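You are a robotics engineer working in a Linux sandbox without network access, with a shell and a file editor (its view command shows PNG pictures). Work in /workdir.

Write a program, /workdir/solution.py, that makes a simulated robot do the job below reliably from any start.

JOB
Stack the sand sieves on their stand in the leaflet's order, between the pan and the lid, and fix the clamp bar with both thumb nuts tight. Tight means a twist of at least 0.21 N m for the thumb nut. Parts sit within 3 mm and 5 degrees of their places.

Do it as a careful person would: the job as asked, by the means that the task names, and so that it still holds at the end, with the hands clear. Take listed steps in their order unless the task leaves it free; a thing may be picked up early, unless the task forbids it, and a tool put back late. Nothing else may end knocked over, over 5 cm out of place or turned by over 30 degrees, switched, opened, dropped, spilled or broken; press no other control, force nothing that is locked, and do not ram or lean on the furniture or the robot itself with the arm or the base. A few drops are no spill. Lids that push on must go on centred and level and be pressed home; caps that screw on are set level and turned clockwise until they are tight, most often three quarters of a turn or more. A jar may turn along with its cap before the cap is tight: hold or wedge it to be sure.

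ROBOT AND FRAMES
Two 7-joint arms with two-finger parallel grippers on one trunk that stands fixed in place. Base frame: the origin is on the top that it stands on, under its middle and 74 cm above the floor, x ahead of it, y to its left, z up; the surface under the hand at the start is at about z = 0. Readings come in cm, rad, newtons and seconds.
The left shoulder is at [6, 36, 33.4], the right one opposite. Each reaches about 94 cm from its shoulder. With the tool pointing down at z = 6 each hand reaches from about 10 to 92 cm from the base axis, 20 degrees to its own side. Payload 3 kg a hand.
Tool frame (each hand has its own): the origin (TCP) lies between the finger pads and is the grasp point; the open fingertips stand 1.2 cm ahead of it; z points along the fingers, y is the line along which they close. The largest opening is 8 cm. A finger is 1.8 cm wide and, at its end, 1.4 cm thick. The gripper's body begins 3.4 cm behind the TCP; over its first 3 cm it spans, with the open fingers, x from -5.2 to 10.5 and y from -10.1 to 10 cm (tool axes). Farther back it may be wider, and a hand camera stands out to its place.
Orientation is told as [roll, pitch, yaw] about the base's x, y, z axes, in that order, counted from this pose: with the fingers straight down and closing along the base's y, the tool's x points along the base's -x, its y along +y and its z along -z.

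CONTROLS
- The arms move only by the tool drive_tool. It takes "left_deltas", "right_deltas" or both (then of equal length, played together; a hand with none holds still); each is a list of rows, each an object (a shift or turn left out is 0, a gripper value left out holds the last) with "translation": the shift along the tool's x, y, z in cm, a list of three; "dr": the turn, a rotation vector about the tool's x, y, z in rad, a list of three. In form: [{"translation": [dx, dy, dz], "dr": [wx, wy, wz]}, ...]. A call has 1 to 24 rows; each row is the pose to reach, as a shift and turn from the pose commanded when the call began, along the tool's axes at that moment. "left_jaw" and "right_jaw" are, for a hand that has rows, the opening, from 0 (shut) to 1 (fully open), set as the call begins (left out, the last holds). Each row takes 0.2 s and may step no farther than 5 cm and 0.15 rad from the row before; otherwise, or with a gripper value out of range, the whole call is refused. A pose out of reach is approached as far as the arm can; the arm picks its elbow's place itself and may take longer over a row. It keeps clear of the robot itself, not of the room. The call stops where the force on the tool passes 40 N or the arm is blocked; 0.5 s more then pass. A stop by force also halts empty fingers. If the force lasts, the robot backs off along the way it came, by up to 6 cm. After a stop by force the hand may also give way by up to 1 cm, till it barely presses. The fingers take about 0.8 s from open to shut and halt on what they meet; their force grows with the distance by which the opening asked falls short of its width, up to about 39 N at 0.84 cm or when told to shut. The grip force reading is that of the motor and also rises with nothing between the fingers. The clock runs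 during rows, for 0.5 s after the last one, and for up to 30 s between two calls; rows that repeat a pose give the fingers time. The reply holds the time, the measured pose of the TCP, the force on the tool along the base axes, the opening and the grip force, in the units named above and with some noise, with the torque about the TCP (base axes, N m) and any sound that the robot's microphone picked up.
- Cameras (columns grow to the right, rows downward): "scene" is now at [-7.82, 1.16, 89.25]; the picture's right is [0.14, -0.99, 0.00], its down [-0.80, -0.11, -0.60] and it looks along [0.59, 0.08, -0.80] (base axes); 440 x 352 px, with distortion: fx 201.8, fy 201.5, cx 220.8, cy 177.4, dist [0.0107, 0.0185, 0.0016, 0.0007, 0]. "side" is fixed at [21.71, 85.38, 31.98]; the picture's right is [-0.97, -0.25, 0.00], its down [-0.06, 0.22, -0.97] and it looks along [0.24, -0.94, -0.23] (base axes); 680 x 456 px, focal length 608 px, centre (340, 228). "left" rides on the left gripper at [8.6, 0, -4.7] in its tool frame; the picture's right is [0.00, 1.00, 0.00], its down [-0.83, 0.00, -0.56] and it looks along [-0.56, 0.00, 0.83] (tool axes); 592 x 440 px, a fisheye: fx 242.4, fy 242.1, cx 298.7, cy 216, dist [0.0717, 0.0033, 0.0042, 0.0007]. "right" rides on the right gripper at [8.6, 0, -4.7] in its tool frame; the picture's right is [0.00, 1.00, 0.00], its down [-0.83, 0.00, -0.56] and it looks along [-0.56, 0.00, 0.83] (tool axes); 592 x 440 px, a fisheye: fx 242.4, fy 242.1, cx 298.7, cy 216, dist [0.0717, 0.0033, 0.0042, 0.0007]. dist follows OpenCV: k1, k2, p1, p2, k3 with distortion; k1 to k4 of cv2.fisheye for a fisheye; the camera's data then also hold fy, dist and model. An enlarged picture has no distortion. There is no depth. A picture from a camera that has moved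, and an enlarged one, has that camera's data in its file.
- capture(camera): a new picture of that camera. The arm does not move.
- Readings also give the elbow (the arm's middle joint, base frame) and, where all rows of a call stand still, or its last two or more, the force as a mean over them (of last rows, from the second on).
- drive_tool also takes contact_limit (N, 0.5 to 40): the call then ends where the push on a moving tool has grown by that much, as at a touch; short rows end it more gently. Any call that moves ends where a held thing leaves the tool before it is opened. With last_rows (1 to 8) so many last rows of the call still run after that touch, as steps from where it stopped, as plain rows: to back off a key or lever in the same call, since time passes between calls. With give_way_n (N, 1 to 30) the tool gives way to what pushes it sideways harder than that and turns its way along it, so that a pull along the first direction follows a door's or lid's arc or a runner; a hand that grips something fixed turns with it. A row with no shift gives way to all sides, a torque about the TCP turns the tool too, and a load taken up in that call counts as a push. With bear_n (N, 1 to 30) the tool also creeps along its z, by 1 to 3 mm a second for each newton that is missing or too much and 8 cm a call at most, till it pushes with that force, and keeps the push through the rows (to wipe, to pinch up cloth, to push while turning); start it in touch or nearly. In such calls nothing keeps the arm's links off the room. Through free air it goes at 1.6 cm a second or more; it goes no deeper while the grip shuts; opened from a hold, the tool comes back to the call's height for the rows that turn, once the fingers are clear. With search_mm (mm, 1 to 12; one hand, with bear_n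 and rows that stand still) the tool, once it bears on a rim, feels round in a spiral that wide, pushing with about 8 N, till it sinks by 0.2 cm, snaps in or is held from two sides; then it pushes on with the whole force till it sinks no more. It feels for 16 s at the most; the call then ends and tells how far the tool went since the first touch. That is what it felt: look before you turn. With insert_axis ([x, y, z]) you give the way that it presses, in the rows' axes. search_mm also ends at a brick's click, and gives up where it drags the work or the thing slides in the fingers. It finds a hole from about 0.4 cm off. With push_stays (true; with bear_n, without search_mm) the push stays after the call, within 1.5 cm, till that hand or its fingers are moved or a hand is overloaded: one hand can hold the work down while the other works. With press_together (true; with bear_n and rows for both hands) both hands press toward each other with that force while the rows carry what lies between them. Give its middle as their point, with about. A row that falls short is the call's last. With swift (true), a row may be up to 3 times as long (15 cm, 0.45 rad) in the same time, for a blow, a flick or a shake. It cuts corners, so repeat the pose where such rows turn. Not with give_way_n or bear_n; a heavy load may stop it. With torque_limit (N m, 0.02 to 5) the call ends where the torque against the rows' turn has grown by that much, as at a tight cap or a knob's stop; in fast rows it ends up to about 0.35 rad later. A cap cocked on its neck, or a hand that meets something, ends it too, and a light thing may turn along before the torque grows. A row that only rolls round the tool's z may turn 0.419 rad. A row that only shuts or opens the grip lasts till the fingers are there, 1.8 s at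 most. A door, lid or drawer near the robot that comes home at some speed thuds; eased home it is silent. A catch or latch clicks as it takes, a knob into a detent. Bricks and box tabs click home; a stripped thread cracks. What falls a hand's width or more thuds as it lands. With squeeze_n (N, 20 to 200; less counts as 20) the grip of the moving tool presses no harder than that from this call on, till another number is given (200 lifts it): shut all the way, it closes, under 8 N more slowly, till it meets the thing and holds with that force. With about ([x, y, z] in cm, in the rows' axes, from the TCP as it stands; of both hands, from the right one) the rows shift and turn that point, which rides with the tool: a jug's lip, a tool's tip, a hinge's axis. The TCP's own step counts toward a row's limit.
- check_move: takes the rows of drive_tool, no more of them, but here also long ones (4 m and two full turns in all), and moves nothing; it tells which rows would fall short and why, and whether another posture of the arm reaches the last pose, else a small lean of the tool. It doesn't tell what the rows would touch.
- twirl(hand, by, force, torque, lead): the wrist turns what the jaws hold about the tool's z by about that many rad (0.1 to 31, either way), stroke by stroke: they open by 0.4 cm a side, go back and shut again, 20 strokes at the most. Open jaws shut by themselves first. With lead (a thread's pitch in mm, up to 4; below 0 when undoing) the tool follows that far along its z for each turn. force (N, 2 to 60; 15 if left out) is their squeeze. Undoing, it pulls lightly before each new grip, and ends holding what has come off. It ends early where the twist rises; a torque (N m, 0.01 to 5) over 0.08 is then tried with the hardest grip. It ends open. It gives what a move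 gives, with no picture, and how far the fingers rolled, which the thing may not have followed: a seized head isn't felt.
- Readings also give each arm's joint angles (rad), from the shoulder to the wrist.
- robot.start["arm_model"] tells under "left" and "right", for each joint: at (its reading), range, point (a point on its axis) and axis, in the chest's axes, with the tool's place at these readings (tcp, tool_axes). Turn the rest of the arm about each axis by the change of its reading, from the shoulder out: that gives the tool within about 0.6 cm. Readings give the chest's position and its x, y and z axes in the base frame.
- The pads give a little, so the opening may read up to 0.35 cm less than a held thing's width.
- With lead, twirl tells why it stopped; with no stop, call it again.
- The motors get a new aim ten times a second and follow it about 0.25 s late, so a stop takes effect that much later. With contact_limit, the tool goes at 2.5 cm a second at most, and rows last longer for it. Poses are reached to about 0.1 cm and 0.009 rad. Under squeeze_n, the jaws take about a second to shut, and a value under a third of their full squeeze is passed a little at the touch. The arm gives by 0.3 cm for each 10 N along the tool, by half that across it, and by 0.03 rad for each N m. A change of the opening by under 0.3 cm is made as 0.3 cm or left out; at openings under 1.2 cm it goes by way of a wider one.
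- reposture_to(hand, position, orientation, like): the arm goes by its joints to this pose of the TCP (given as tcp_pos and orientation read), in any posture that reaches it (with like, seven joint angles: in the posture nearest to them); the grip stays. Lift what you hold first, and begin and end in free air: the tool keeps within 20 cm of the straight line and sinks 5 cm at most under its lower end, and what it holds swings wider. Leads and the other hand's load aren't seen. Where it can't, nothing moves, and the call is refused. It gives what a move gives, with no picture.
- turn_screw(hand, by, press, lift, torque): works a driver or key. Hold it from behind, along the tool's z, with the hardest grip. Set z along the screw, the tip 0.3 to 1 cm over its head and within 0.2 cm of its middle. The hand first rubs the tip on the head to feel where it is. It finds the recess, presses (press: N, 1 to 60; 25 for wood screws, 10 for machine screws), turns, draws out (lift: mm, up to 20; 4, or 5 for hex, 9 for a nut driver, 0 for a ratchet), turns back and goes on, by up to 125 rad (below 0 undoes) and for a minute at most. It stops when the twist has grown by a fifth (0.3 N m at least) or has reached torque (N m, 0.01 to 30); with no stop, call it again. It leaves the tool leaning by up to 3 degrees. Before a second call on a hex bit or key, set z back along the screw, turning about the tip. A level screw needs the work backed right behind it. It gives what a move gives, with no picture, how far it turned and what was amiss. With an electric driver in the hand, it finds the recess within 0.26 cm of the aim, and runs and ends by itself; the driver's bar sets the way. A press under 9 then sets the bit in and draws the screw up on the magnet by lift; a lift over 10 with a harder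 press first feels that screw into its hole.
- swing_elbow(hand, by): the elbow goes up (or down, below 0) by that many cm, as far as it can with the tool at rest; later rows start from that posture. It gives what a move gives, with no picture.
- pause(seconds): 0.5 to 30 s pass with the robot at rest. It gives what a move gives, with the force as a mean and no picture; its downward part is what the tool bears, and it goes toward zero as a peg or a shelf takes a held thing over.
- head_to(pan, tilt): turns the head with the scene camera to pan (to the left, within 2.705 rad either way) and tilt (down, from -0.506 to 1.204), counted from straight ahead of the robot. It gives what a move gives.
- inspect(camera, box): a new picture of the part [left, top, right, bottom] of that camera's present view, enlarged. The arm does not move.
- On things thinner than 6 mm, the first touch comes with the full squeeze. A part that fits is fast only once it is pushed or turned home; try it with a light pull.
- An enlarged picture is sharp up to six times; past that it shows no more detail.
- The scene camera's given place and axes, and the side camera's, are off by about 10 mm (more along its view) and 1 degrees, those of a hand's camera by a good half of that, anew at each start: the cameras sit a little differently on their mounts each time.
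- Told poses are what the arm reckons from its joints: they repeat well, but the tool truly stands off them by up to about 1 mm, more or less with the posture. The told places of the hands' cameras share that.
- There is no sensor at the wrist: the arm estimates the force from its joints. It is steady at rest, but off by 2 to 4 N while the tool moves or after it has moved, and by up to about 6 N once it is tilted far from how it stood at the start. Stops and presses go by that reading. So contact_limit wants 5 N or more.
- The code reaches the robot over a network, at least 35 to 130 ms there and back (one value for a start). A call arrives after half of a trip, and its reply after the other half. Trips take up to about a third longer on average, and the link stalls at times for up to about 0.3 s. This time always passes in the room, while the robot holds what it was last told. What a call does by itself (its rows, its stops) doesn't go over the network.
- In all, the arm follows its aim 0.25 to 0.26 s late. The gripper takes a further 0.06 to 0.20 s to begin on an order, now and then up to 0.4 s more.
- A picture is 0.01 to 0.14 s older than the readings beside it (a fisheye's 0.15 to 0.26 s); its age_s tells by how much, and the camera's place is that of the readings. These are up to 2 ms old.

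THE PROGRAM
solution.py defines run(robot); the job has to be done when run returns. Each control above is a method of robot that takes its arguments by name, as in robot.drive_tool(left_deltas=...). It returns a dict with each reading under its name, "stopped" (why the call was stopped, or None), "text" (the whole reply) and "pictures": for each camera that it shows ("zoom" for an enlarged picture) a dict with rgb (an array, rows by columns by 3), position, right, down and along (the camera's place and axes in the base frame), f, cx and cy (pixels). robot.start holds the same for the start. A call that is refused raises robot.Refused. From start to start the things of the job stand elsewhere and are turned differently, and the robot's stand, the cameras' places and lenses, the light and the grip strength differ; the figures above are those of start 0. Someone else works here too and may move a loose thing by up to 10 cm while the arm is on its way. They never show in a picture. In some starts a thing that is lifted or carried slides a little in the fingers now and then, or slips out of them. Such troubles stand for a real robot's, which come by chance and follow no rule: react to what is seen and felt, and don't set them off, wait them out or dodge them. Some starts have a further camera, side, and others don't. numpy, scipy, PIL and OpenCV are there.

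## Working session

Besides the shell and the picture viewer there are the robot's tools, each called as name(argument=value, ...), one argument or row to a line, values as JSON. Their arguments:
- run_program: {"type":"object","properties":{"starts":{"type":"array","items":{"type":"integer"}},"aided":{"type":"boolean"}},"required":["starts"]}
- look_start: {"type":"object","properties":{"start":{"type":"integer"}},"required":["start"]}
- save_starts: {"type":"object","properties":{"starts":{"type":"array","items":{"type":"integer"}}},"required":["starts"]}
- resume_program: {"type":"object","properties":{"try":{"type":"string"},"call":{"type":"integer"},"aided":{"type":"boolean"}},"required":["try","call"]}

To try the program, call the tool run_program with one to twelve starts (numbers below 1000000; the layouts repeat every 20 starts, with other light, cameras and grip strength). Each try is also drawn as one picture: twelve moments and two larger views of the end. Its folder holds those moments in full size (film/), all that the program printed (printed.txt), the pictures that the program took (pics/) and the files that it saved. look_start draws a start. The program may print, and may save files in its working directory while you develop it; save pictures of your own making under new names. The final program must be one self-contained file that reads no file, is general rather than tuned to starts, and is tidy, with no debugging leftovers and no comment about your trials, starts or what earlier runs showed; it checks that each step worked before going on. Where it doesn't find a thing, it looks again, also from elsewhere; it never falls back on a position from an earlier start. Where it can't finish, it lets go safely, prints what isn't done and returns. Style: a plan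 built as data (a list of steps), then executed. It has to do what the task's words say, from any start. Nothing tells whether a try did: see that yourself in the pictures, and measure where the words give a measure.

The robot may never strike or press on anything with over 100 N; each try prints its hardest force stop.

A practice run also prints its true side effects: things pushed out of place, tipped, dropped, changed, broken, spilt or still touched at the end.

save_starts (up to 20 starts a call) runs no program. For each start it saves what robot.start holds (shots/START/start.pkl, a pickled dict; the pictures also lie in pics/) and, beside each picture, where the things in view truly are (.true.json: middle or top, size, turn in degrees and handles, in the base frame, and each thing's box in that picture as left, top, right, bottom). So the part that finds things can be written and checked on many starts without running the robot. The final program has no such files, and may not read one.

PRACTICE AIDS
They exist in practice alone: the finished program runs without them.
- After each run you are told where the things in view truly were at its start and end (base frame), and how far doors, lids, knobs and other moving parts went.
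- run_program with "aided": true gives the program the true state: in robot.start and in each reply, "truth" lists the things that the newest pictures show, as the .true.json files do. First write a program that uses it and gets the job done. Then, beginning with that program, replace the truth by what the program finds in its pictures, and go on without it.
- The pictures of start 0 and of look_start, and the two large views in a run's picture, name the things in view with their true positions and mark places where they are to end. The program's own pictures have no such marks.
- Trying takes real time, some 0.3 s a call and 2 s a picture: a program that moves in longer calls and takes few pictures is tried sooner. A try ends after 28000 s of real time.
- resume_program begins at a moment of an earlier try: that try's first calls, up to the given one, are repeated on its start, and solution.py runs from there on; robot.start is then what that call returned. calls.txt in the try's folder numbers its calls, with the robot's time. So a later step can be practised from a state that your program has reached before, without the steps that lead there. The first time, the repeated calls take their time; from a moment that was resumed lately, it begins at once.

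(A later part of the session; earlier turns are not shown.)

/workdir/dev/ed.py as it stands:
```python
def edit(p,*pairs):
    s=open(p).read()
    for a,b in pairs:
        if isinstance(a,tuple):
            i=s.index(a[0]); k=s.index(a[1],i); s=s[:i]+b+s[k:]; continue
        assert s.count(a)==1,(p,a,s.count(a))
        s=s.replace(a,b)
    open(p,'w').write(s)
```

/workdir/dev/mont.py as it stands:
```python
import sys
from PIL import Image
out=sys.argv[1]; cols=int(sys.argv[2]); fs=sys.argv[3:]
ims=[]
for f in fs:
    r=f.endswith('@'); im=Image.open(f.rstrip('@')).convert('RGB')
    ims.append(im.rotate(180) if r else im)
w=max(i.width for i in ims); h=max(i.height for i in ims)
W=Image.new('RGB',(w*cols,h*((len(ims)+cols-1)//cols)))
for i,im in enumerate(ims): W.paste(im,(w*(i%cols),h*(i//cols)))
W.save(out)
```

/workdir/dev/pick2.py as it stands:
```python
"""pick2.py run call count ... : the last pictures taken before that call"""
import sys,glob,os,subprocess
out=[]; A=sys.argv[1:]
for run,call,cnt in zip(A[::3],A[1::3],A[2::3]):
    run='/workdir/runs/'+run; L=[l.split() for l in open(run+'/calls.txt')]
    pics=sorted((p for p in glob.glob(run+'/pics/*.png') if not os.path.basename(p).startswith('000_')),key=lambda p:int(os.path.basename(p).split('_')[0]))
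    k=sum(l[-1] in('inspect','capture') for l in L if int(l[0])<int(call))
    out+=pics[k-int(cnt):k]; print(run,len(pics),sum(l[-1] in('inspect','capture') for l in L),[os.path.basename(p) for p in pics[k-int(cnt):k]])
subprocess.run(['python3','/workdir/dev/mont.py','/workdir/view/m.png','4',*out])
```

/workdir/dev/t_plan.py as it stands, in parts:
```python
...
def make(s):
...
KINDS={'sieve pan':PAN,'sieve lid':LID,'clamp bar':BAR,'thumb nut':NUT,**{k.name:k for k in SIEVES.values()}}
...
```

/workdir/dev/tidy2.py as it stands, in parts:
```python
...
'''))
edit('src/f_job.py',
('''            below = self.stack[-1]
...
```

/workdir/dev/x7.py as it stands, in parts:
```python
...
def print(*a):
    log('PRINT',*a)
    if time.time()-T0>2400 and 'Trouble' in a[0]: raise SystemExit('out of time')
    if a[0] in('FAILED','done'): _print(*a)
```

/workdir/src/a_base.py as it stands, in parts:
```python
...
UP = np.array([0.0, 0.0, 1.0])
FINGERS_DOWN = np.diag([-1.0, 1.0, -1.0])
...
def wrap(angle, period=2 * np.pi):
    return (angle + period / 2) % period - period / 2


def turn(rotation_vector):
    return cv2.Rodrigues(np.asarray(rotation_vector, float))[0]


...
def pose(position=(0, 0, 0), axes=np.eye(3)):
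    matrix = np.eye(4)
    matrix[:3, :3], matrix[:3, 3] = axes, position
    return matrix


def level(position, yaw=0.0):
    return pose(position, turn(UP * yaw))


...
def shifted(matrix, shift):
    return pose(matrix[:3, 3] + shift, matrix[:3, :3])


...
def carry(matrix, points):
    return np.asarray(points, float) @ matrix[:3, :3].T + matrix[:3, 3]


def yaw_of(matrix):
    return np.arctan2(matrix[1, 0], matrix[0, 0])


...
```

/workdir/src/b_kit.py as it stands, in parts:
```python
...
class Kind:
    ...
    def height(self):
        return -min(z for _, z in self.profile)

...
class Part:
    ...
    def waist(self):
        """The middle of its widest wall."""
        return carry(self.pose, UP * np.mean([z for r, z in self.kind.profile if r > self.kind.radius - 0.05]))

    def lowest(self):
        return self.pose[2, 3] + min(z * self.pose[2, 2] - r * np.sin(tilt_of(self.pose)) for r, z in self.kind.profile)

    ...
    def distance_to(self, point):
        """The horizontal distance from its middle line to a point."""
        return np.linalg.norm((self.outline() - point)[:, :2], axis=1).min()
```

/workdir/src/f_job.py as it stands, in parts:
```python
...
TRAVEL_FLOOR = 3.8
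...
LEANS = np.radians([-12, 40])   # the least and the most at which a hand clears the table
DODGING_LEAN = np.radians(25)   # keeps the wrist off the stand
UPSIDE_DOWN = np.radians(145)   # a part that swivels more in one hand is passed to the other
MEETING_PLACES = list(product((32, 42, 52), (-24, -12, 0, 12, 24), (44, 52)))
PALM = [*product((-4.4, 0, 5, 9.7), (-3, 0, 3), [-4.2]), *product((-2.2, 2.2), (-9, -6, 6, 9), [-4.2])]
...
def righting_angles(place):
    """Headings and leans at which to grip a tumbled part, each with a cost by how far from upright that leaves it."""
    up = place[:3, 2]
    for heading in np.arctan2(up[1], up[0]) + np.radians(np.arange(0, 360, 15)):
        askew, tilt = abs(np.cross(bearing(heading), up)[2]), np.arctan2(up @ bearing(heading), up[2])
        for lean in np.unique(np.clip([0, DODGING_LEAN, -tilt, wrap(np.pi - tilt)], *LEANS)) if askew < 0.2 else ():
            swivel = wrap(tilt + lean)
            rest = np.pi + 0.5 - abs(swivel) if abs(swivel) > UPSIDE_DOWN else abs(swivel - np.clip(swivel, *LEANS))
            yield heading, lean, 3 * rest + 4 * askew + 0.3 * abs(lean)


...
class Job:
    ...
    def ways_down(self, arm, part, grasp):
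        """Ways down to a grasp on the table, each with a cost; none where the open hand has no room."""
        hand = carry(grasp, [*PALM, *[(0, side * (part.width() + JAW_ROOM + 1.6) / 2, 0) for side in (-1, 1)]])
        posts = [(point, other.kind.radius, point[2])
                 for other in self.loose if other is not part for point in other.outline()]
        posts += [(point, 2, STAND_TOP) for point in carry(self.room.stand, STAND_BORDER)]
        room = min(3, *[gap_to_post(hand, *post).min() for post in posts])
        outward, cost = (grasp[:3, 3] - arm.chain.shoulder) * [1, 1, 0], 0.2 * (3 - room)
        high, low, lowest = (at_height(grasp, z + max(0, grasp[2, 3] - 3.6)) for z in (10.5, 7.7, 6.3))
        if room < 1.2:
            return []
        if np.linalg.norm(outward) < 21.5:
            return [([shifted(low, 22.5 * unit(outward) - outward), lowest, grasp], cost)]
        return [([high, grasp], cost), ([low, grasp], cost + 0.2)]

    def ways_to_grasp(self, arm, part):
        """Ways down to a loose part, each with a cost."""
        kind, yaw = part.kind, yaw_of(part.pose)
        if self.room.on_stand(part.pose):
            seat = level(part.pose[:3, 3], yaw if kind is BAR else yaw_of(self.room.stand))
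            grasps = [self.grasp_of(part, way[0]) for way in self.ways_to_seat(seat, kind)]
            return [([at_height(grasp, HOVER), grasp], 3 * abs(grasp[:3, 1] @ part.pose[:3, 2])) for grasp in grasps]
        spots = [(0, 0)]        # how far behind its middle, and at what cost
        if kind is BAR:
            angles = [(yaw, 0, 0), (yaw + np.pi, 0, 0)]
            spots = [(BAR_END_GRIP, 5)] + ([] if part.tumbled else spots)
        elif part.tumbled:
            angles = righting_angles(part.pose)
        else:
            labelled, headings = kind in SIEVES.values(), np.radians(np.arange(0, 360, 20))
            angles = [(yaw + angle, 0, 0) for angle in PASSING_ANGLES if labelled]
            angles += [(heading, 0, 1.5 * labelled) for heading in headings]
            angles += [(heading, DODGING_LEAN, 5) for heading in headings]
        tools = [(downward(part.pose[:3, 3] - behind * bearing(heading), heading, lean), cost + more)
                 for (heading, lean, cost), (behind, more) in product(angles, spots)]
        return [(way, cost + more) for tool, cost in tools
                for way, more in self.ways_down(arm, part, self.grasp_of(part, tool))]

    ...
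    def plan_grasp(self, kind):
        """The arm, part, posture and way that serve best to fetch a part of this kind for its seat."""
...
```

run_program(
  starts=[42,43,44,45,46,47,48,49,50,51,52,53],
)

```text
start 42: the program ran to its end; ended at 1002 s after 544 calls; force stops 0; side effects: none; picture: runs/040_start42/film.png
truly, at the start (base frame, cm): sieve stand middle [37.5, 0.6, 9.6], turned -81.0 degrees; sieve pan middle [30.2, -22.8, 2.1], turned -107.0 degrees; blue sieve middle [38.4, 21.9, 2.2], turned -97.0 degrees; green sieve middle [27.1, 37.7, 2.2], turned -97.0 degrees; yellow sieve middle [40.1, 36.8, 2.2], turned -97.0 degrees; purple sieve middle [25.5, 23.8, 2.2], turned -97.0 degrees; red sieve middle [33.3, 30.0, 2.2], turned -97.0 degrees; sieve lid middle [25.5, -35.3, 2.3], turned 133.0 degrees; clamp bar middle [42.0, -32.6, 2.3], turned -107.0 degrees; thumb nut middle [37.3, -24.8, 1.7], turned 153.0 degrees; thumb nut middle [34.2, -35.0, 1.7], turned -107.0 degrees; sieve leaflet middle [61.7, -1.4, 13.3], turned -89.0 degrees; sieve board middle [33.3, 30.0, 0.5], turned -97.0 degrees; clamp board middle [34.3, -30.3, 1.0], turned -107.0 degrees
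truly, at the end (base frame, cm): sieve stand middle [37.4, 0.6, 9.6], turned -81.0 degrees; sieve pan middle [37.4, 0.7, 3.3], turned 124.0 degrees; blue sieve middle [37.4, 0.7, 5.2], turned -81.0 degrees; green sieve middle [37.4, 0.7, 7.2], turned -82.0 degrees; yellow sieve middle [37.5, 0.7, 9.1], turned -81.0 degrees; purple sieve middle [37.5, 0.7, 11.1], turned 99.0 degrees; red sieve middle [37.5, 0.6, 13.1], turned 99.0 degrees; sieve lid middle [37.5, 0.6, 15.2], turned -37.0 degrees; clamp bar middle [37.4, 0.7, 17.3], turned -81.0 degrees; thumb nut middle [38.3, -5.3, 18.8], turned 171.0 degrees; thumb nut middle [36.5, 6.6, 18.8], turned 172.0 degrees
The sieves are stacked and clamped.

start 43: the program ran to its end; ended at 1102 s after 573 calls; force stops 0; side effects: none; picture: runs/040_start43/film.png
truly, at the start (base frame, cm): sieve stand middle [34.0, 2.2, 9.6], turned -92.0 degrees; sieve pan middle [28.6, -16.3, 2.1], turned 134.0 degrees; blue sieve middle [41.0, 23.3, 2.2], turned -99.0 degrees; green sieve middle [30.4, 39.6, 2.2], turned -99.0 degrees; yellow sieve middle [43.3, 38.1, 2.2], turned -99.0 degrees; purple sieve middle [28.3, 25.8, 2.2], turned -99.0 degrees; red sieve middle [36.3, 31.6, 2.2], turned -99.0 degrees; sieve lid middle [30.1, -28.4, 2.3], turned -91.0 degrees; clamp bar middle [44.2, -22.6, 2.3], turned -91.0 degrees; thumb nut middle [37.5, -18.0, 1.7], turned -91.0 degrees; thumb nut middle [35.6, -28.6, 1.7], turned -3.0 degrees; sieve leaflet middle [62.3, 1.5, 13.3], turned -88.0 degrees; sieve board middle [36.3, 31.6, 0.5], turned -99.0 degrees; clamp board middle [36.2, -22.5, 1.0], turned -91.0 degrees
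truly, at the end (base frame, cm): sieve stand middle [34.0, 2.2, 9.6], turned -93.0 degrees; sieve pan middle [34.0, 2.2, 3.3], turned -8.0 degrees; blue sieve middle [34.0, 2.2, 5.2], turned -103.0 degrees; green sieve middle [34.0, 2.2, 7.2], turned 86.0 degrees; yellow sieve middle [34.0, 2.1, 9.1], turned -92.0 degrees; purple sieve middle [34.1, 2.2, 11.1], turned 88.0 degrees; red sieve middle [34.1, 2.1, 13.1], turned 88.0 degrees; sieve lid middle [34.1, 2.1, 15.2], turned 128.0 degrees; clamp bar middle [34.0, 2.2, 17.3], turned -93.0 degrees; thumb nut middle [33.7, -3.8, 18.8], turned -92.0 degrees; thumb nut middle [34.3, 8.2, 18.8], turned -115.0 degrees
Trouble in 'stack the leaflet's sieve no. 2': the hand met something on its way down to the green sieve
The sieves are stacked and clamped.

start 44: the program ran to its end; ended at 1175 s after 579 calls; force stops 0; side effects: none; picture: runs/040_start44/film.png
truly, at the start (base frame, cm): sieve stand middle [35.6, -6.8, 9.6], turned -89.0 degrees; sieve pan middle [31.0, -26.7, 2.1], turned 85.0 degrees; blue sieve middle [39.2, 15.5, 2.2], turned 166.0 degrees; green sieve middle [24.8, 27.8, 2.2], turned -78.0 degrees; yellow sieve middle [37.4, 30.9, 2.2], turned -78.0 degrees; purple sieve middle [27.6, 14.1, 2.2], turned -78.0 degrees; red sieve middle [33.1, 22.4, 2.2], turned -78.0 degrees; sieve lid middle [25.5, -39.0, 2.3], turned 115.0 degrees; clamp bar middle [42.3, -38.8, 2.3], turned -115.0 degrees; thumb nut middle [38.2, -31.9, 1.7], turned -115.0 degrees; thumb nut middle [34.4, -40.0, 1.7], turned -115.0 degrees; sieve leaflet middle [62.6, -3.1, 13.3], turned -90.0 degrees; clamp board middle [35.1, -35.4, 1.0], turned -115.0 degrees
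truly, at the end (base frame, cm): sieve stand middle [35.4, -7.0, 9.6], turned -89.0 degrees; sieve pan middle [35.4, -7.0, 3.3], turned -10.0 degrees; blue sieve middle [35.4, -7.0, 5.2], turned 86.0 degrees; green sieve middle [35.4, -7.0, 7.2], turned 86.0 degrees; yellow sieve middle [35.4, -7.0, 9.1], turned 91.0 degrees; purple sieve middle [35.5, -7.0, 11.1], turned -89.0 degrees; red sieve middle [35.4, -7.0, 13.1], turned 92.0 degrees; sieve lid middle [35.4, -7.0, 15.2], turned -39.0 degrees; clamp bar middle [35.4, -6.9, 17.3], turned -89.0 degrees; thumb nut middle [35.5, -13.0, 18.8], turned -67.0 degrees; thumb nut middle [35.2, -1.0, 18.8], turned 155.0 degrees
Trouble in 'stack the leaflet's sieve no. 4': the left hand stopped at [27.6 14.  10.6]: stopped in row 3 (left hand): the held thing left the tool; the commanded pose is now the measured one
The sieves are stacked and clamped.

start 45: the program ran to its end; ended at 1029 s after 514 calls; force stops 0; side effects: none; picture: runs/040_start45/film.png
truly, at the start (base frame, cm): sieve stand middle [31.1, -5.1, 9.6], turned -78.0 degrees; sieve pan middle [30.5, -29.0, 2.1], turned -85.0 degrees; blue sieve middle [41.3, 14.6, 2.2], turned 45.0 degrees; green sieve middle [27.3, 29.9, 2.2], turned 40.0 degrees; yellow sieve middle [39.9, 33.1, 2.2], turned 19.0 degrees; purple sieve middle [31.8, 14.8, 2.2], turned 13.0 degrees; red sieve middle [35.7, 22.7, 2.2], turned -81.0 degrees; sieve lid middle [30.4, -41.2, 2.3], turned -10.0 degrees; clamp bar middle [44.9, -33.7, 2.3], turned -85.0 degrees; thumb nut middle [37.9, -29.8, 1.7], turned -85.0 degrees; thumb nut middle [39.8, -40.5, 1.7], turned -156.0 degrees; sieve leaflet middle [63.1, -5.1, 13.3], turned -90.0 degrees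; sieve board middle [35.7, 22.7, 0.5], turned -81.0 degrees; clamp board middle [37.0, -34.4, 1.0], turned -85.0 degrees
truly, at the end (base frame, cm): sieve stand middle [31.0, -5.2, 9.6], turned -78.0 degrees; sieve pan middle [31.0, -5.2, 3.3], turned 128.0 degrees; blue sieve middle [31.1, -5.3, 5.2], turned -79.0 degrees; green sieve middle [31.0, -5.3, 7.2], turned -79.0 degrees; yellow sieve middle [31.0, -5.2, 9.1], turned -79.0 degrees; purple sieve middle [31.0, -5.2, 11.1], turned -78.0 degrees; red sieve middle [31.1, -5.2, 13.1], turned -79.0 degrees; sieve lid middle [31.1, -5.2, 15.2], turned -96.0 degrees; clamp bar middle [31.0, -5.1, 17.3], turned -79.0 degrees; thumb nut middle [29.8, 0.7, 18.8], turned 28.0 degrees; thumb nut middle [32.2, -11.1, 18.8], turned -127.0 degrees
The sieves are stacked and clamped.

start 46: the program ran to its end; ended at 1250 s after 620 calls; force stops 0; side effects: none; picture: runs/040_start46/film.png
truly, at the start (base frame, cm): sieve stand middle [36.6, 1.0, 9.6], turned -63.0 degrees; sieve pan middle [28.5, -25.2, 2.1], turned -77.0 degrees; blue sieve middle [42.7, 20.5, 2.2], turned -80.0 degrees; green sieve middle [27.3, 32.5, 2.2], turned -80.0 degrees; yellow sieve middle [38.8, 34.5, 2.2], turned 95.0 degrees; purple sieve middle [29.8, 18.7, 2.2], turned -80.0 degrees; red sieve middle [35.4, 26.8, 2.2], turned -80.0 degrees; sieve lid middle [31.3, -36.9, 2.3], turned -77.0 degrees; clamp bar middle [43.5, -27.8, 2.3], turned -77.0 degrees; thumb nut middle [36.0, -25.0, 1.7], turned -77.0 degrees; thumb nut middle [38.0, -33.7, 1.7], turned -77.0 degrees; sieve leaflet middle [62.4, 12.3, 13.3], turned -91.0 degrees; sieve board middle [35.4, 26.8, 0.5], turned -80.0 degrees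; clamp board middle [35.7, -29.6, 1.0], turned -77.0 degrees
truly, at the end (base frame, cm): sieve stand middle [36.6, 0.9, 9.6], turned -63.0 degrees; sieve pan middle [36.6, 0.9, 3.3], turned 132.0 degrees; blue sieve middle [36.6, 0.9, 5.2], turned -63.0 degrees; green sieve middle [36.6, 1.0, 7.2], turned 117.0 degrees; yellow sieve middle [36.6, 1.0, 9.1], turned -68.0 degrees; purple sieve middle [36.6, 1.0, 11.1], turned -63.0 degrees; red sieve middle [36.6, 1.0, 13.1], turned 122.0 degrees; sieve lid middle [36.7, 1.0, 15.2], turned 69.0 degrees; clamp bar middle [36.6, 1.0, 17.3], turned -63.0 degrees; thumb nut middle [33.9, 6.3, 18.8], turned -12.0 degrees; thumb nut middle [39.3, -4.4, 18.8], turned 165.0 degrees
Trouble in 'stack the leaflet's sieve no. 4': the left arm stopped at [29.9 20.  13.3]: stopped (left hand): the held thing left the tool; the commanded pose is now the measured one
Trouble in 'put on the lid': the lid is not between the fingers
Trouble in 'screw on the first thumb nut': the right hand stopped at [ 38.  -33.7   8.9]: stopped in row 3 (right hand): the held thing left the tool; the commanded pose is now the measured one
The sieves are stacked and clamped.

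start 47: the program ran to its end; ended at 1008 s after 517 calls; force stops 0; side effects: none; picture: runs/040_start47/film.png
truly, at the start (base frame, cm): sieve stand middle [27.0, 10.2, 9.6], turned -76.0 degrees; sieve pan middle [31.4, -12.0, 2.1], turned -97.0 degrees; blue sieve middle [38.4, 29.9, 2.2], turned -99.0 degrees; green sieve middle [27.8, 46.2, 2.2], turned -99.0 degrees; yellow sieve middle [40.7, 44.7, 2.2], turned -99.0 degrees; purple sieve middle [25.7, 32.3, 2.2], turned -99.0 degrees; red sieve middle [33.6, 38.2, 2.2], turned -99.0 degrees; sieve lid middle [30.0, -23.9, 2.3], turned -97.0 degrees; clamp bar middle [42.6, -20.5, 2.3], turned -103.0 degrees; thumb nut middle [38.5, -14.3, 1.7], turned -97.0 degrees; thumb nut middle [37.4, -23.3, 1.7], turned -97.0 degrees; sieve leaflet middle [63.0, 9.5, 13.3], turned -90.0 degrees; sieve board middle [33.6, 38.2, 0.5], turned -99.0 degrees; clamp board middle [36.7, -18.7, 1.0], turned -97.0 degrees
truly, at the end (base frame, cm): sieve stand middle [27.0, 10.2, 9.6], turned -76.0 degrees; sieve pan middle [27.0, 10.2, 3.3], turned 16.0 degrees; blue sieve middle [27.0, 10.2, 5.2], turned 103.0 degrees; green sieve middle [27.0, 10.2, 7.2], turned -77.0 degrees; yellow sieve middle [27.0, 10.2, 9.1], turned -76.0 degrees; purple sieve middle [27.0, 10.2, 11.1], turned 104.0 degrees; red sieve middle [27.0, 10.2, 13.1], turned 104.0 degrees; sieve lid middle [27.0, 10.2, 15.2], turned 98.0 degrees; clamp bar middle [27.0, 10.3, 17.3], turned -76.0 degrees; thumb nut middle [28.4, 4.3, 18.8], turned -107.0 degrees; thumb nut middle [25.5, 16.0, 18.8], turned 57.0 degrees
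The sieves are stacked and clamped.

start 48: the program ran to its end; ended at 1024 s after 536 calls; force stops 0; side effects: none; picture: runs/040_start48/film.png
truly, at the start (base frame, cm): sieve stand middle [30.1, 4.2, 9.6], turned 39.0 degrees; sieve pan middle [22.4, -21.6, 2.1], turned -67.0 degrees; blue sieve middle [38.2, 24.2, 2.2], turned -163.0 degrees; green sieve middle [25.3, 37.8, 2.2], turned -98.0 degrees; yellow sieve middle [38.3, 36.5, 2.2], turned -98.0 degrees; purple sieve middle [23.4, 23.9, 2.2], turned -98.0 degrees; red sieve middle [31.3, 29.9, 2.2], turned -98.0 degrees; sieve lid middle [27.0, -32.7, 2.3], turned -67.0 degrees; clamp bar middle [37.7, -21.7, 2.3], turned -67.0 degrees; thumb nut middle [29.7, -20.2, 1.7], turned -67.0 degrees; thumb nut middle [33.2, -28.5, 1.7], turned -67.0 degrees; sieve leaflet middle [58.1, 5.1, 13.3], turned -90.0 degrees; sieve board middle [31.3, 29.9, 0.5], turned -98.0 degrees; clamp board middle [30.3, -24.8, 1.0], turned -67.0 degrees
truly, at the end (base frame, cm): sieve stand middle [30.1, 4.2, 9.6], turned 38.0 degrees; sieve pan middle [30.1, 4.2, 3.3], turned 85.0 degrees; blue sieve middle [30.1, 4.2, 5.2], turned -143.0 degrees; green sieve middle [30.1, 4.2, 7.2], turned 38.0 degrees; yellow sieve middle [30.1, 4.2, 9.1], turned 39.0 degrees; purple sieve middle [30.1, 4.2, 11.1], turned -143.0 degrees; red sieve middle [30.1, 4.1, 13.1], turned 38.0 degrees; sieve lid middle [30.1, 4.0, 15.2], turned 99.0 degrees; clamp bar middle [30.1, 4.1, 17.3], turned 38.0 degrees; thumb nut middle [25.3, 0.5, 18.8], turned -79.0 degrees; thumb nut middle [34.8, 7.8, 18.8], turned 129.0 degrees
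The sieves are stacked and clamped.

start 49: the program ran to its end; ended at 990 s after 522 calls; force stops 0; side effects: none; picture: runs/040_start49/film.png
truly, at the start (base frame, cm): sieve stand middle [37.8, -9.7, 9.6], turned -87.0 degrees; sieve pan middle [26.5, -35.7, 2.1], turned -64.0 degrees; blue sieve middle [41.6, 11.1, 2.2], turned -91.0 degrees; green sieve middle [30.5, 26.7, 2.2], turned 88.0 degrees; yellow sieve middle [42.0, 28.0, 2.2], turned 107.0 degrees; purple sieve middle [28.7, 11.9, 2.2], turned -91.0 degrees; red sieve middle [35.8, 18.7, 2.2], turned -91.0 degrees; sieve lid middle [31.8, -46.5, 2.3], turned -64.0 degrees; clamp bar middle [43.8, -35.3, 2.1], turned 89.0 degrees; thumb nut middle [33.7, -33.8, 1.7], turned -64.0 degrees; thumb nut middle [36.8, -40.6, 1.7], turned 158.0 degrees; sieve leaflet middle [62.1, -17.2, 13.3], turned -91.0 degrees; sieve board middle [35.8, 18.7, 0.5], turned -91.0 degrees; clamp board middle [34.5, -38.5, 1.0], turned -64.0 degrees
truly, at the end (base frame, cm): sieve stand middle [37.8, -9.7, 9.6], turned -87.0 degrees; sieve pan middle [37.8, -9.8, 3.3], turned 120.0 degrees; blue sieve middle [37.8, -9.7, 5.2], turned -81.0 degrees; green sieve middle [37.9, -9.7, 7.2], turned -83.0 degrees; yellow sieve middle [37.8, -9.7, 9.1], turned 92.0 degrees; purple sieve middle [37.8, -9.7, 11.1], turned -87.0 degrees; red sieve middle [37.7, -9.7, 13.1], turned -87.0 degrees; sieve lid middle [37.7, -9.7, 15.2], turned -141.0 degrees; clamp bar middle [37.8, -9.7, 17.3], turned 93.0 degrees; thumb nut middle [37.5, -3.7, 18.8], turned -145.0 degrees; thumb nut middle [38.1, -15.7, 18.8], turned -131.0 degrees
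The sieves are stacked and clamped.

start 50: the program ran to its end; ended at 1148 s after 586 calls; force stops 0; side effects: none; picture: runs/040_start50/film.png
truly, at the start (base frame, cm): sieve stand middle [24.7, 1.2, 9.6], turned 120.0 degrees; sieve pan middle [24.9, -20.7, 2.1], turned -82.0 degrees; blue sieve middle [36.3, 21.0, 2.2], turned -96.0 degrees; green sieve middle [25.0, 36.8, 2.2], turned -96.0 degrees; yellow sieve middle [37.9, 35.9, 2.2], turned -96.0 degrees; purple sieve middle [23.4, 22.9, 2.2], turned -96.0 degrees; red sieve middle [31.2, 29.1, 2.2], turned -96.0 degrees; sieve lid middle [26.6, -32.6, 2.3], turned -82.0 degrees; clamp bar middle [39.6, -24.7, 2.3], turned -82.0 degrees; thumb nut middle [33.6, -20.7, 1.7], turned -108.0 degrees; thumb nut middle [33.7, -30.1, 1.7], turned -82.0 degrees; sieve leaflet middle [57.5, -2.3, 13.3], turned -90.0 degrees; sieve board middle [31.2, 29.1, 0.5], turned -96.0 degrees; clamp board middle [31.7, -25.8, 1.0], turned -82.0 degrees
truly, at the end (base frame, cm): sieve stand middle [24.7, 1.2, 9.6], turned 119.0 degrees; sieve pan middle [24.7, 1.2, 3.3], turned -156.0 degrees; blue sieve middle [24.7, 1.1, 5.2], turned -61.0 degrees; green sieve middle [24.7, 1.2, 7.2], turned 118.0 degrees; yellow sieve middle [24.7, 1.2, 9.1], turned 114.0 degrees; purple sieve middle [24.7, 1.1, 11.1], turned 118.0 degrees; red sieve middle [24.7, 1.1, 13.1], turned 118.0 degrees; sieve lid middle [24.8, 1.0, 15.2], turned 113.0 degrees; clamp bar middle [24.6, 1.2, 17.3], turned -61.0 degrees; thumb nut middle [27.6, -4.1, 18.8], turned -108.0 degrees; thumb nut middle [21.8, 6.4, 18.8], turned -133.0 degrees
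Trouble in 'stack the leaflet's sieve no. 2': the hand met something on its way down to the green sieve
The sieves are stacked and clamped.

start 51: the program ran to its end; ended at 1090 s after 565 calls; force stops 0; side effects: none; picture: runs/040_start51/film.png
truly, at the start (base frame, cm): sieve stand middle [32.7, -1.0, 9.6], turned -101.0 degrees; sieve pan middle [28.7, -21.1, 2.1], turned -81.0 degrees; blue sieve middle [43.1, 20.6, 2.2], turned -86.0 degrees; green sieve middle [28.2, 32.6, 2.2], turned -31.0 degrees; yellow sieve middle [43.7, 34.1, 2.2], turned 9.0 degrees; purple sieve middle [30.1, 20.1, 2.2], turned -86.0 degrees; red sieve middle [36.5, 27.6, 2.2], turned -86.0 degrees; sieve lid middle [29.8, -34.0, 2.3], turned 9.0 degrees; clamp bar middle [43.4, -25.0, 2.3], turned -81.0 degrees; thumb nut middle [36.1, -21.5, 1.7], turned -81.0 degrees; thumb nut middle [37.5, -30.4, 1.7], turned -81.0 degrees; sieve leaflet middle [62.7, -0.6, 13.3], turned -91.0 degrees; sieve board middle [36.5, 27.6, 0.5], turned -86.0 degrees; clamp board middle [35.5, -26.2, 1.0], turned -81.0 degrees
truly, at the end (base frame, cm): sieve stand middle [32.7, -1.0, 9.6], turned -102.0 degrees; sieve pan middle [32.8, -1.1, 3.3], turned 154.0 degrees; blue sieve middle [32.8, -1.1, 5.2], turned -101.0 degrees; green sieve middle [32.9, -1.1, 7.2], turned 71.0 degrees; yellow sieve middle [32.9, -1.1, 9.1], turned -101.0 degrees; purple sieve middle [32.8, -1.1, 11.1], turned 78.0 degrees; red sieve middle [32.8, -1.1, 13.1], turned -106.0 degrees; sieve lid middle [32.8, -1.1, 15.2], turned -161.0 degrees; clamp bar middle [32.8, -1.0, 17.3], turned -102.0 degrees; thumb nut middle [31.5, -6.9, 18.8], turned -71.0 degrees; thumb nut middle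 [34.0, 4.8, 18.8], turned 17.0 degrees
Trouble in 'stack the leaflet's sieve no. 3': the left hand stopped at [43.6 34.2 10.5]: stopped in row 3 (left hand): the held thing left the tool; the commanded pose is now the measured one
The sieves are stacked and clamped.

start 52: the program ran to its end; ended at 795 s after 406 calls; force stops 0; side effects: none; picture: runs/040_start52/film.png
truly, at the start (base frame, cm): sieve stand middle [33.7, 1.8, 9.6], turned -91.0 degrees; sieve pan middle [30.2, -23.0, 2.1], turned -92.0 degrees; blue sieve middle [43.0, 19.3, 2.2], turned -94.0 degrees; green sieve middle [31.2, 34.8, 2.2], turned -94.0 degrees; yellow sieve middle [46.0, 32.2, 2.2], turned -77.0 degrees; purple sieve middle [30.1, 20.8, 2.2], turned -94.0 degrees; red sieve middle [37.6, 27.3, 2.2], turned -94.0 degrees; sieve lid middle [29.7, -35.0, 2.3], turned -92.0 degrees; clamp bar middle [43.9, -29.6, 2.3], turned -92.0 degrees; thumb nut middle [37.4, -24.8, 1.7], turned -92.0 degrees; thumb nut middle [37.1, -33.8, 1.7], turned -92.0 degrees; sieve leaflet middle [63.0, -0.5, 13.3], turned -90.0 degrees; sieve board middle [37.6, 27.3, 0.5], turned -94.0 degrees; clamp board middle [35.9, -29.3, 1.0], turned -92.0 degrees
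truly, at the end (base frame, cm): sieve stand middle [33.7, 1.8, 9.6], turned -91.0 degrees; sieve pan middle [33.8, 1.7, 3.3], turned 105.0 degrees; blue sieve middle [33.8, 1.8, 5.2], turned -90.0 degrees; green sieve middle [33.8, 1.8, 7.2], turned 90.0 degrees; yellow sieve middle [33.7, 1.8, 9.2], turned -91.0 degrees; purple sieve middle [33.7, 1.8, 11.2], turned 75.0 degrees; red sieve middle [33.8, 13.0, 1.4], turned 93.0 degrees; sieve lid middle [29.7, -35.0, 2.3], turned -92.0 degrees; clamp bar middle [43.9, -29.6, 2.3], turned -92.0 degrees; thumb nut middle [37.4, -24.8, 1.7], turned -92.0 degrees; thumb nut middle [37.1, -33.8, 1.7], turned -92.0 degrees
Trouble in 'stack the leaflet's sieve no. 5': the red sieve is not between the fingers
Trouble in 'stack the leaflet's sieve no. 5': the left arm stopped at [43.8 24.6 16.8]: stopped (left hand): the held thing left the tool; the commanded pose is now the measured one
Trouble in 'stack the leaflet's sieve no. 5': no hand can take the red sieve from where it lies to its place
Trouble in 'stack the leaflet's sieve no. 5': no hand can take the red sieve from where it lies to its place
Trouble in 'stack the leaflet's sieve no. 5': no hand can take the red sieve from where it lies to its place
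Trouble in 'stack the leaflet's sieve no. 5': no hand can take the red sieve from where it lies to its place
Trouble in 'stack the leaflet's sieve no. 5': no hand can take the red sieve from where it lies to its place
Not done: stack the leaflet's sieve no. 5; put on the lid; lay the clamp bar over the studs; screw on the first thumb nut; see where the stand is now; screw on the second thumb nut; make sure that the first thumb nut is still tight; take the hands clear

start 53: the program ran to its end; ended at 1118 s after 567 calls; force stops 0; side effects: none; picture: runs/040_start53/film.png
truly, at the start (base frame, cm): sieve stand middle [25.0, -7.3, 9.6], turned -91.0 degrees; sieve pan middle [25.0, -23.8, 2.1], turned -6.0 degrees; blue sieve middle [35.7, 15.8, 2.2], turned -99.0 degrees; green sieve middle [25.1, 32.1, 2.2], turned -99.0 degrees; yellow sieve middle [38.1, 30.6, 2.2], turned -99.0 degrees; purple sieve middle [22.9, 18.3, 2.2], turned -99.0 degrees; red sieve middle [30.9, 24.1, 2.2], turned -99.0 degrees; sieve lid middle [22.7, -35.8, 2.3], turned -93.0 degrees; clamp bar middle [38.6, -29.0, 2.3], turned 103.0 degrees; thumb nut middle [31.5, -25.1, 1.7], turned -39.0 degrees; thumb nut middle [30.1, -34.6, 1.7], turned -93.0 degrees; sieve leaflet middle [56.5, -9.6, 13.3], turned -91.0 degrees; clamp board middle [29.0, -30.1, 1.0], turned -93.0 degrees; sieve board middle [30.9, 24.1, 0.5], turned -99.0 degrees
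truly, at the end (base frame, cm): sieve stand middle [24.8, -7.3, 9.6], turned -93.0 degrees; sieve pan middle [24.9, -7.3, 3.3], turned -88.0 degrees; blue sieve middle [24.9, -7.3, 5.2], turned -92.0 degrees; green sieve middle [24.9, -7.3, 7.2], turned 88.0 degrees; yellow sieve middle [24.9, -7.4, 9.1], turned 86.0 degrees; purple sieve middle [24.9, -7.3, 11.1], turned 86.0 degrees; red sieve middle [24.8, -7.4, 13.1], turned 87.0 degrees; sieve lid middle [24.8, -7.4, 15.2], turned 166.0 degrees; clamp bar middle [24.8, -7.4, 17.3], turned 87.0 degrees; thumb nut middle [25.2, -1.3, 18.8], turned -125.0 degrees; thumb nut middle [24.5, -13.3, 18.8], turned -80.0 degrees
The sieves are stacked and clamped.
```

```bash
cd /workdir; python3 - <<'EOF'
for s in (43,46,50,52):
    L=[l.split() for l in open(f'/workdir/runs/040_start{s}/calls.txt')]; N=[l[-1] for l in L]
    print(s,[L[i][0]+'@'+L[i][1]+N[i-1][:3] for i in range(1,len(L)-3) if N[i-1]!='pause' and (N[i:i+3]==['pause','drive_tool','pause'] and N[i+3]!='inspect' or N[i:i+2]==['pause','pause'])])
EOF
python3 dev/pick2.py 040_start52 407 4
```

```text
43 ['176@247.1dri']
46 ['244@332.4rep', '360@534.6ins', '464@669.3dri']
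50 []
52 ['282@388.2ins', '307@421.9rep', '325@489.5ins', '344@560.0ins', '364@634.1ins', '385@705.4ins']
/workdir/runs/040_start52 148 148 ['449_zoom.png', '450_zoom.png', '451_zoom.png', '455_zoom.png']
```

View /workdir/view/m.png

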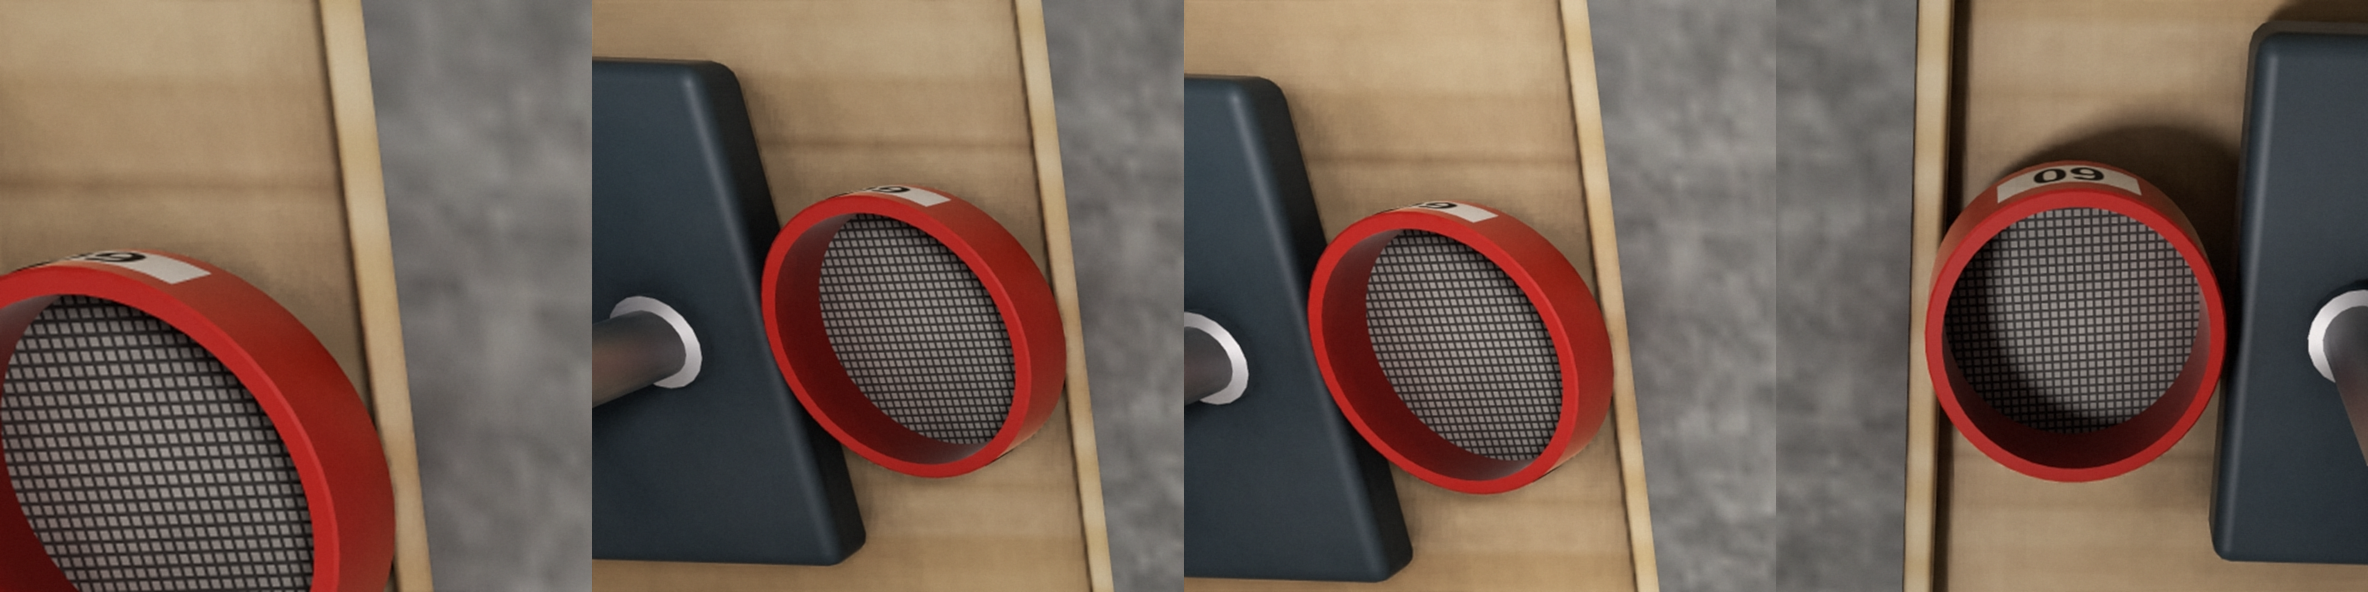

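```bash
cd /workdir && cat > dev/t_cover.py <<'EOF'
import sys; sys.path.insert(0,'dev')
from t_plan import *
from multiprocessing import Pool
HX,HY=8.25,5.0
def spots(gap,r):
    out=[]
    for y in (0,2.5,4.5): out+=[(np.array([s*(HX+r+gap),y*t,0]),np.array([s,0,0.])) for s,t in((1,1),(-1,-1))]
    for x in (0,3,6): out+=[(np.array([x*t,s*(HY+r+gap),0]),np.array([0,s,0.])) for s,t in((1,1),(-1,-1))]
    return out
def job_for(s,name):
    j=make(s); j.room.leaflet=j.true_leaflet; j.room.stand,j.room.floor=j.true_stand,TRAVEL_FLOOR
    for a in j.arms: a.joints=j.parkings[a][0]
    K=KINDS[name]
    while j.wanted[0] is not K: j.stack.append(j.wanted.pop(0))
    for t in j.truth:
        k=KINDS.get(t['name'])
        if k and k in j.wanted and k is not K: j.loose.append(Part(k,level(t['centre'][:2]+[k.lying_top],np.radians(t['yaw']))))
    return j,K
def case(a):
    s,name,mode=a; j,K=job_for(s,name); res=''
    for gap in ((0.1,1.5) if mode!='lean' else (-0.6,)):
        for p,n in spots(gap,K.radius if mode!='side2' else K.height()/2):
            t=np.cross(UP,n)
            ax={'up':np.eye(3),'down':FINGERS_DOWN,'lean':turn(t*0.6),'side1':turn(n*np.pi/2),'side2':turn(t*np.pi/2)}[mode]
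            part=Part(K,j.true_stand@pose(p,ax)@pose(UP*K.height()/2),tumbled=mode!='up'); part.pose=shifted(part.pose,-UP*part.lowest())
            if any(o.distance_to(part.waist())<o.kind.radius+K.radius for o in j.loose): res+='-'; continue
            j.loose.append(part)
            try: j.plan_grasp(K); res+='o'
            except Trouble: res+='X'
            j.loose.remove(part)
        res+=' '
    return a,res
if __name__=='__main__':
    A=[(s,n,m) for s in (12,1) for n,ms in (('yellow sieve',('up','down','lean','side1','side2')),('sieve lid',('up','down')),('thumb nut',('up','down'))) for m in ms]
    with Pool(2) as P:
        R=P.map(case,A,1)
    for a,r in R: print(a,r)
    t=''.join(r for _,r in R); print(t.count('o'),t.count('X'))
EOF
OMP_NUM_THREADS=1 timeout 570 python3 dev/t_cover.py
```

```text
(12, 'yellow sieve', 'up') XXXXoXXXoooo XXoXoooooooo 
(12, 'yellow sieve', 'down') XXoXoooooooo oXoooooooooo 
(12, 'yellow sieve', 'lean') XXoooooooooo 
(12, 'yellow sieve', 'side1') XXXXoXXXXXXX XXXXoXXXXXXX 
(12, 'yellow sieve', 'side2') XXXXooXXoooo XXoooooooooo 
(12, 'sieve lid', 'up') XXXXooXXoooo oooooooooooo 
(12, 'sieve lid', 'down') XXoooooooooo oooooooooooo 
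(12, 'thumb nut', 'up') XXXXXXXXXXXX XXXXooXXoooo 
(12, 'thumb nut', 'down') XXXXooXXoooo XXoooooooooo 
(1, 'yellow sieve', 'up') XXXXXoXXoooo XXXooooXoooo 
(1, 'yellow sieve', 'down') XXoooooXoooo XoXooooXoooo 
(1, 'yellow sieve', 'lean') XXXooooooooo 
(1, 'yellow sieve', 'side1') XXXXooXXXXXX XXXXooXXXXXX 
(1, 'yellow sieve', 'side2') XXXXooXXoooo XXoooooXoooo 
(1, 'sieve lid', 'up') XXXXXoXXoooo XoXooooXoooo 
(1, 'sieve lid', 'down') XXoooooooooo XoXooooXoooo 
(1, 'thumb nut', 'up') XXXXXoXXXXXX XXXXXoXXXoXo 
(1, 'thumb nut', 'down') XXXXXoXXXXXo XXXoXooXXooo 
228 180
```

```bash
cd /workdir && cp -r src dev/src_b8 && cat > dev/tidy4.py <<'EOF'
import sys; sys.path.insert(0,'dev')
from ed import edit
edit('src/f_job.py',
('''DODGING_LEAN = np.radians(25)   # keeps the wrist off the stand
''','''DODGING_LEANS = np.radians([-20, -12, 25, 40])      # keep the wrist off the stand
PALM_FLOOR = 2.2                # keeps it off the boards
'''),
('''        for lean in np.unique(np.clip([0, DODGING_LEAN, -tilt, wrap(np.pi - tilt)], *LEANS)) if askew < 0.2 else ():
''','''        for lean in {*np.clip([0, -tilt, wrap(np.pi - tilt)], *LEANS), *DODGING_LEANS} if askew < 0.2 else ():
'''),
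('''        if room < 1.2:
''','''        if room < 1.2 or carry(grasp, PALM)[:, 2].min() < PALM_FLOOR:
'''),
('''            angles += [(heading, DODGING_LEAN, 5) for heading in headings]
''','''            outward = yaw_of(self.room.stand) + np.arange(4) * np.pi / 2
            angles += [(heading, lean, 5 + abs(lean)) for heading, lean in product([*headings, *outward], DODGING_LEANS)]
'''))
EOF
python3 dev/tidy4.py; OMP_NUM_THREADS=1 timeout 570 python3 dev/t_cover.py
```

```text
(12, 'yellow sieve', 'up') oXoXoooooooo oXoooooooooo 
(12, 'yellow sieve', 'down') oXoXoooooooo oXoooooooooo 
(12, 'yellow sieve', 'lean') XXoooooooooo 
(12, 'yellow sieve', 'side1') XXXXoXXXXXXX XXXXoXXXXXXX 
(12, 'yellow sieve', 'side2') XXXXoooXoooo oXoooooooooo 
(12, 'sieve lid', 'up') oooooooooooo oooooooooooo 
(12, 'sieve lid', 'down') oooooooooooo oooooooooooo 
(12, 'thumb nut', 'up') XXXXoooXoooo oooooooooooo 
(12, 'thumb nut', 'down') XXoooooXoooo oooooooooooo 
(1, 'yellow sieve', 'up') XooooooXoooo XooooooXoooo 
(1, 'yellow sieve', 'down') XooooooXoooo XooooooXoooo 
(1, 'yellow sieve', 'lean') XXoooooooooo 
(1, 'yellow sieve', 'side1') XXXXooXXXXXX XXXXooXXXXXX 
(1, 'yellow sieve', 'side2') XXXXoooXoooo XooooooXoooo 
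(1, 'sieve lid', 'up') oooooooXoooo XooooooXoooo 
(1, 'sieve lid', 'down') Xooooooooooo XooooooXoooo 
(1, 'thumb nut', 'up') XXXXXooXoXoo XoXoXooXoooo 
(1, 'thumb nut', 'down') XXXoXooXoXoo XoXoXooXoooo 
300 108
```

```bash
cd /workdir && python3 - <<'EOF'
L=[l.split() for l in open(f'/workdir/runs/040_start50/calls.txt')]; N=[l[-1] for l in L]
print([L[i+3][0] for i in range(len(L)-5) if N[i:i+4]==['check_move','drive_tool','drive_tool','pause'] and N[i+4]!='inspect'])
EOF
python3 dev/pick2.py 040_start43 176 1 040_start43 192 3 040_start46 360 2 039_start28 108 2; sed -n 170,192p runs/040_start43/calls.txt | awk '{printf "%s %s %s; ",$1,$2,$4}'
```

```text
['180']
/workdir/runs/040_start43 154 154 ['203_zoom.png']
/workdir/runs/040_start43 154 154 ['222_zoom.png', '223_zoom.png', '224_zoom.png']
/workdir/runs/040_start46 171 171 ['400_zoom.png', '406_zoom.png']
/workdir/runs/039_start28 139 139 ['127_right.png', '128_zoom.png']
170 240.0 drive_tool; 171 241.1 pause; 172 241.2 inspect; 173 241.5 check_move; 174 242.3 drive_tool; 175 245.5 drive_tool; 176 247.1 pause; 177 248.3 drive_tool; 178 249.9 pause; 179 252.5 reposture_to; 180 255.1 reposture_to; 181 256.2 pause; 182 256.3 capture; 183 256.9 inspect; 184 257.4 inspect; 185 259.3 reposture_to; 186 260.4 pause; 187 260.5 capture; 188 260.7 inspect; 189 261.0 inspect; 190 261.3 inspect; 191 261.6 inspect; 192 262.0 inspect; 
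```

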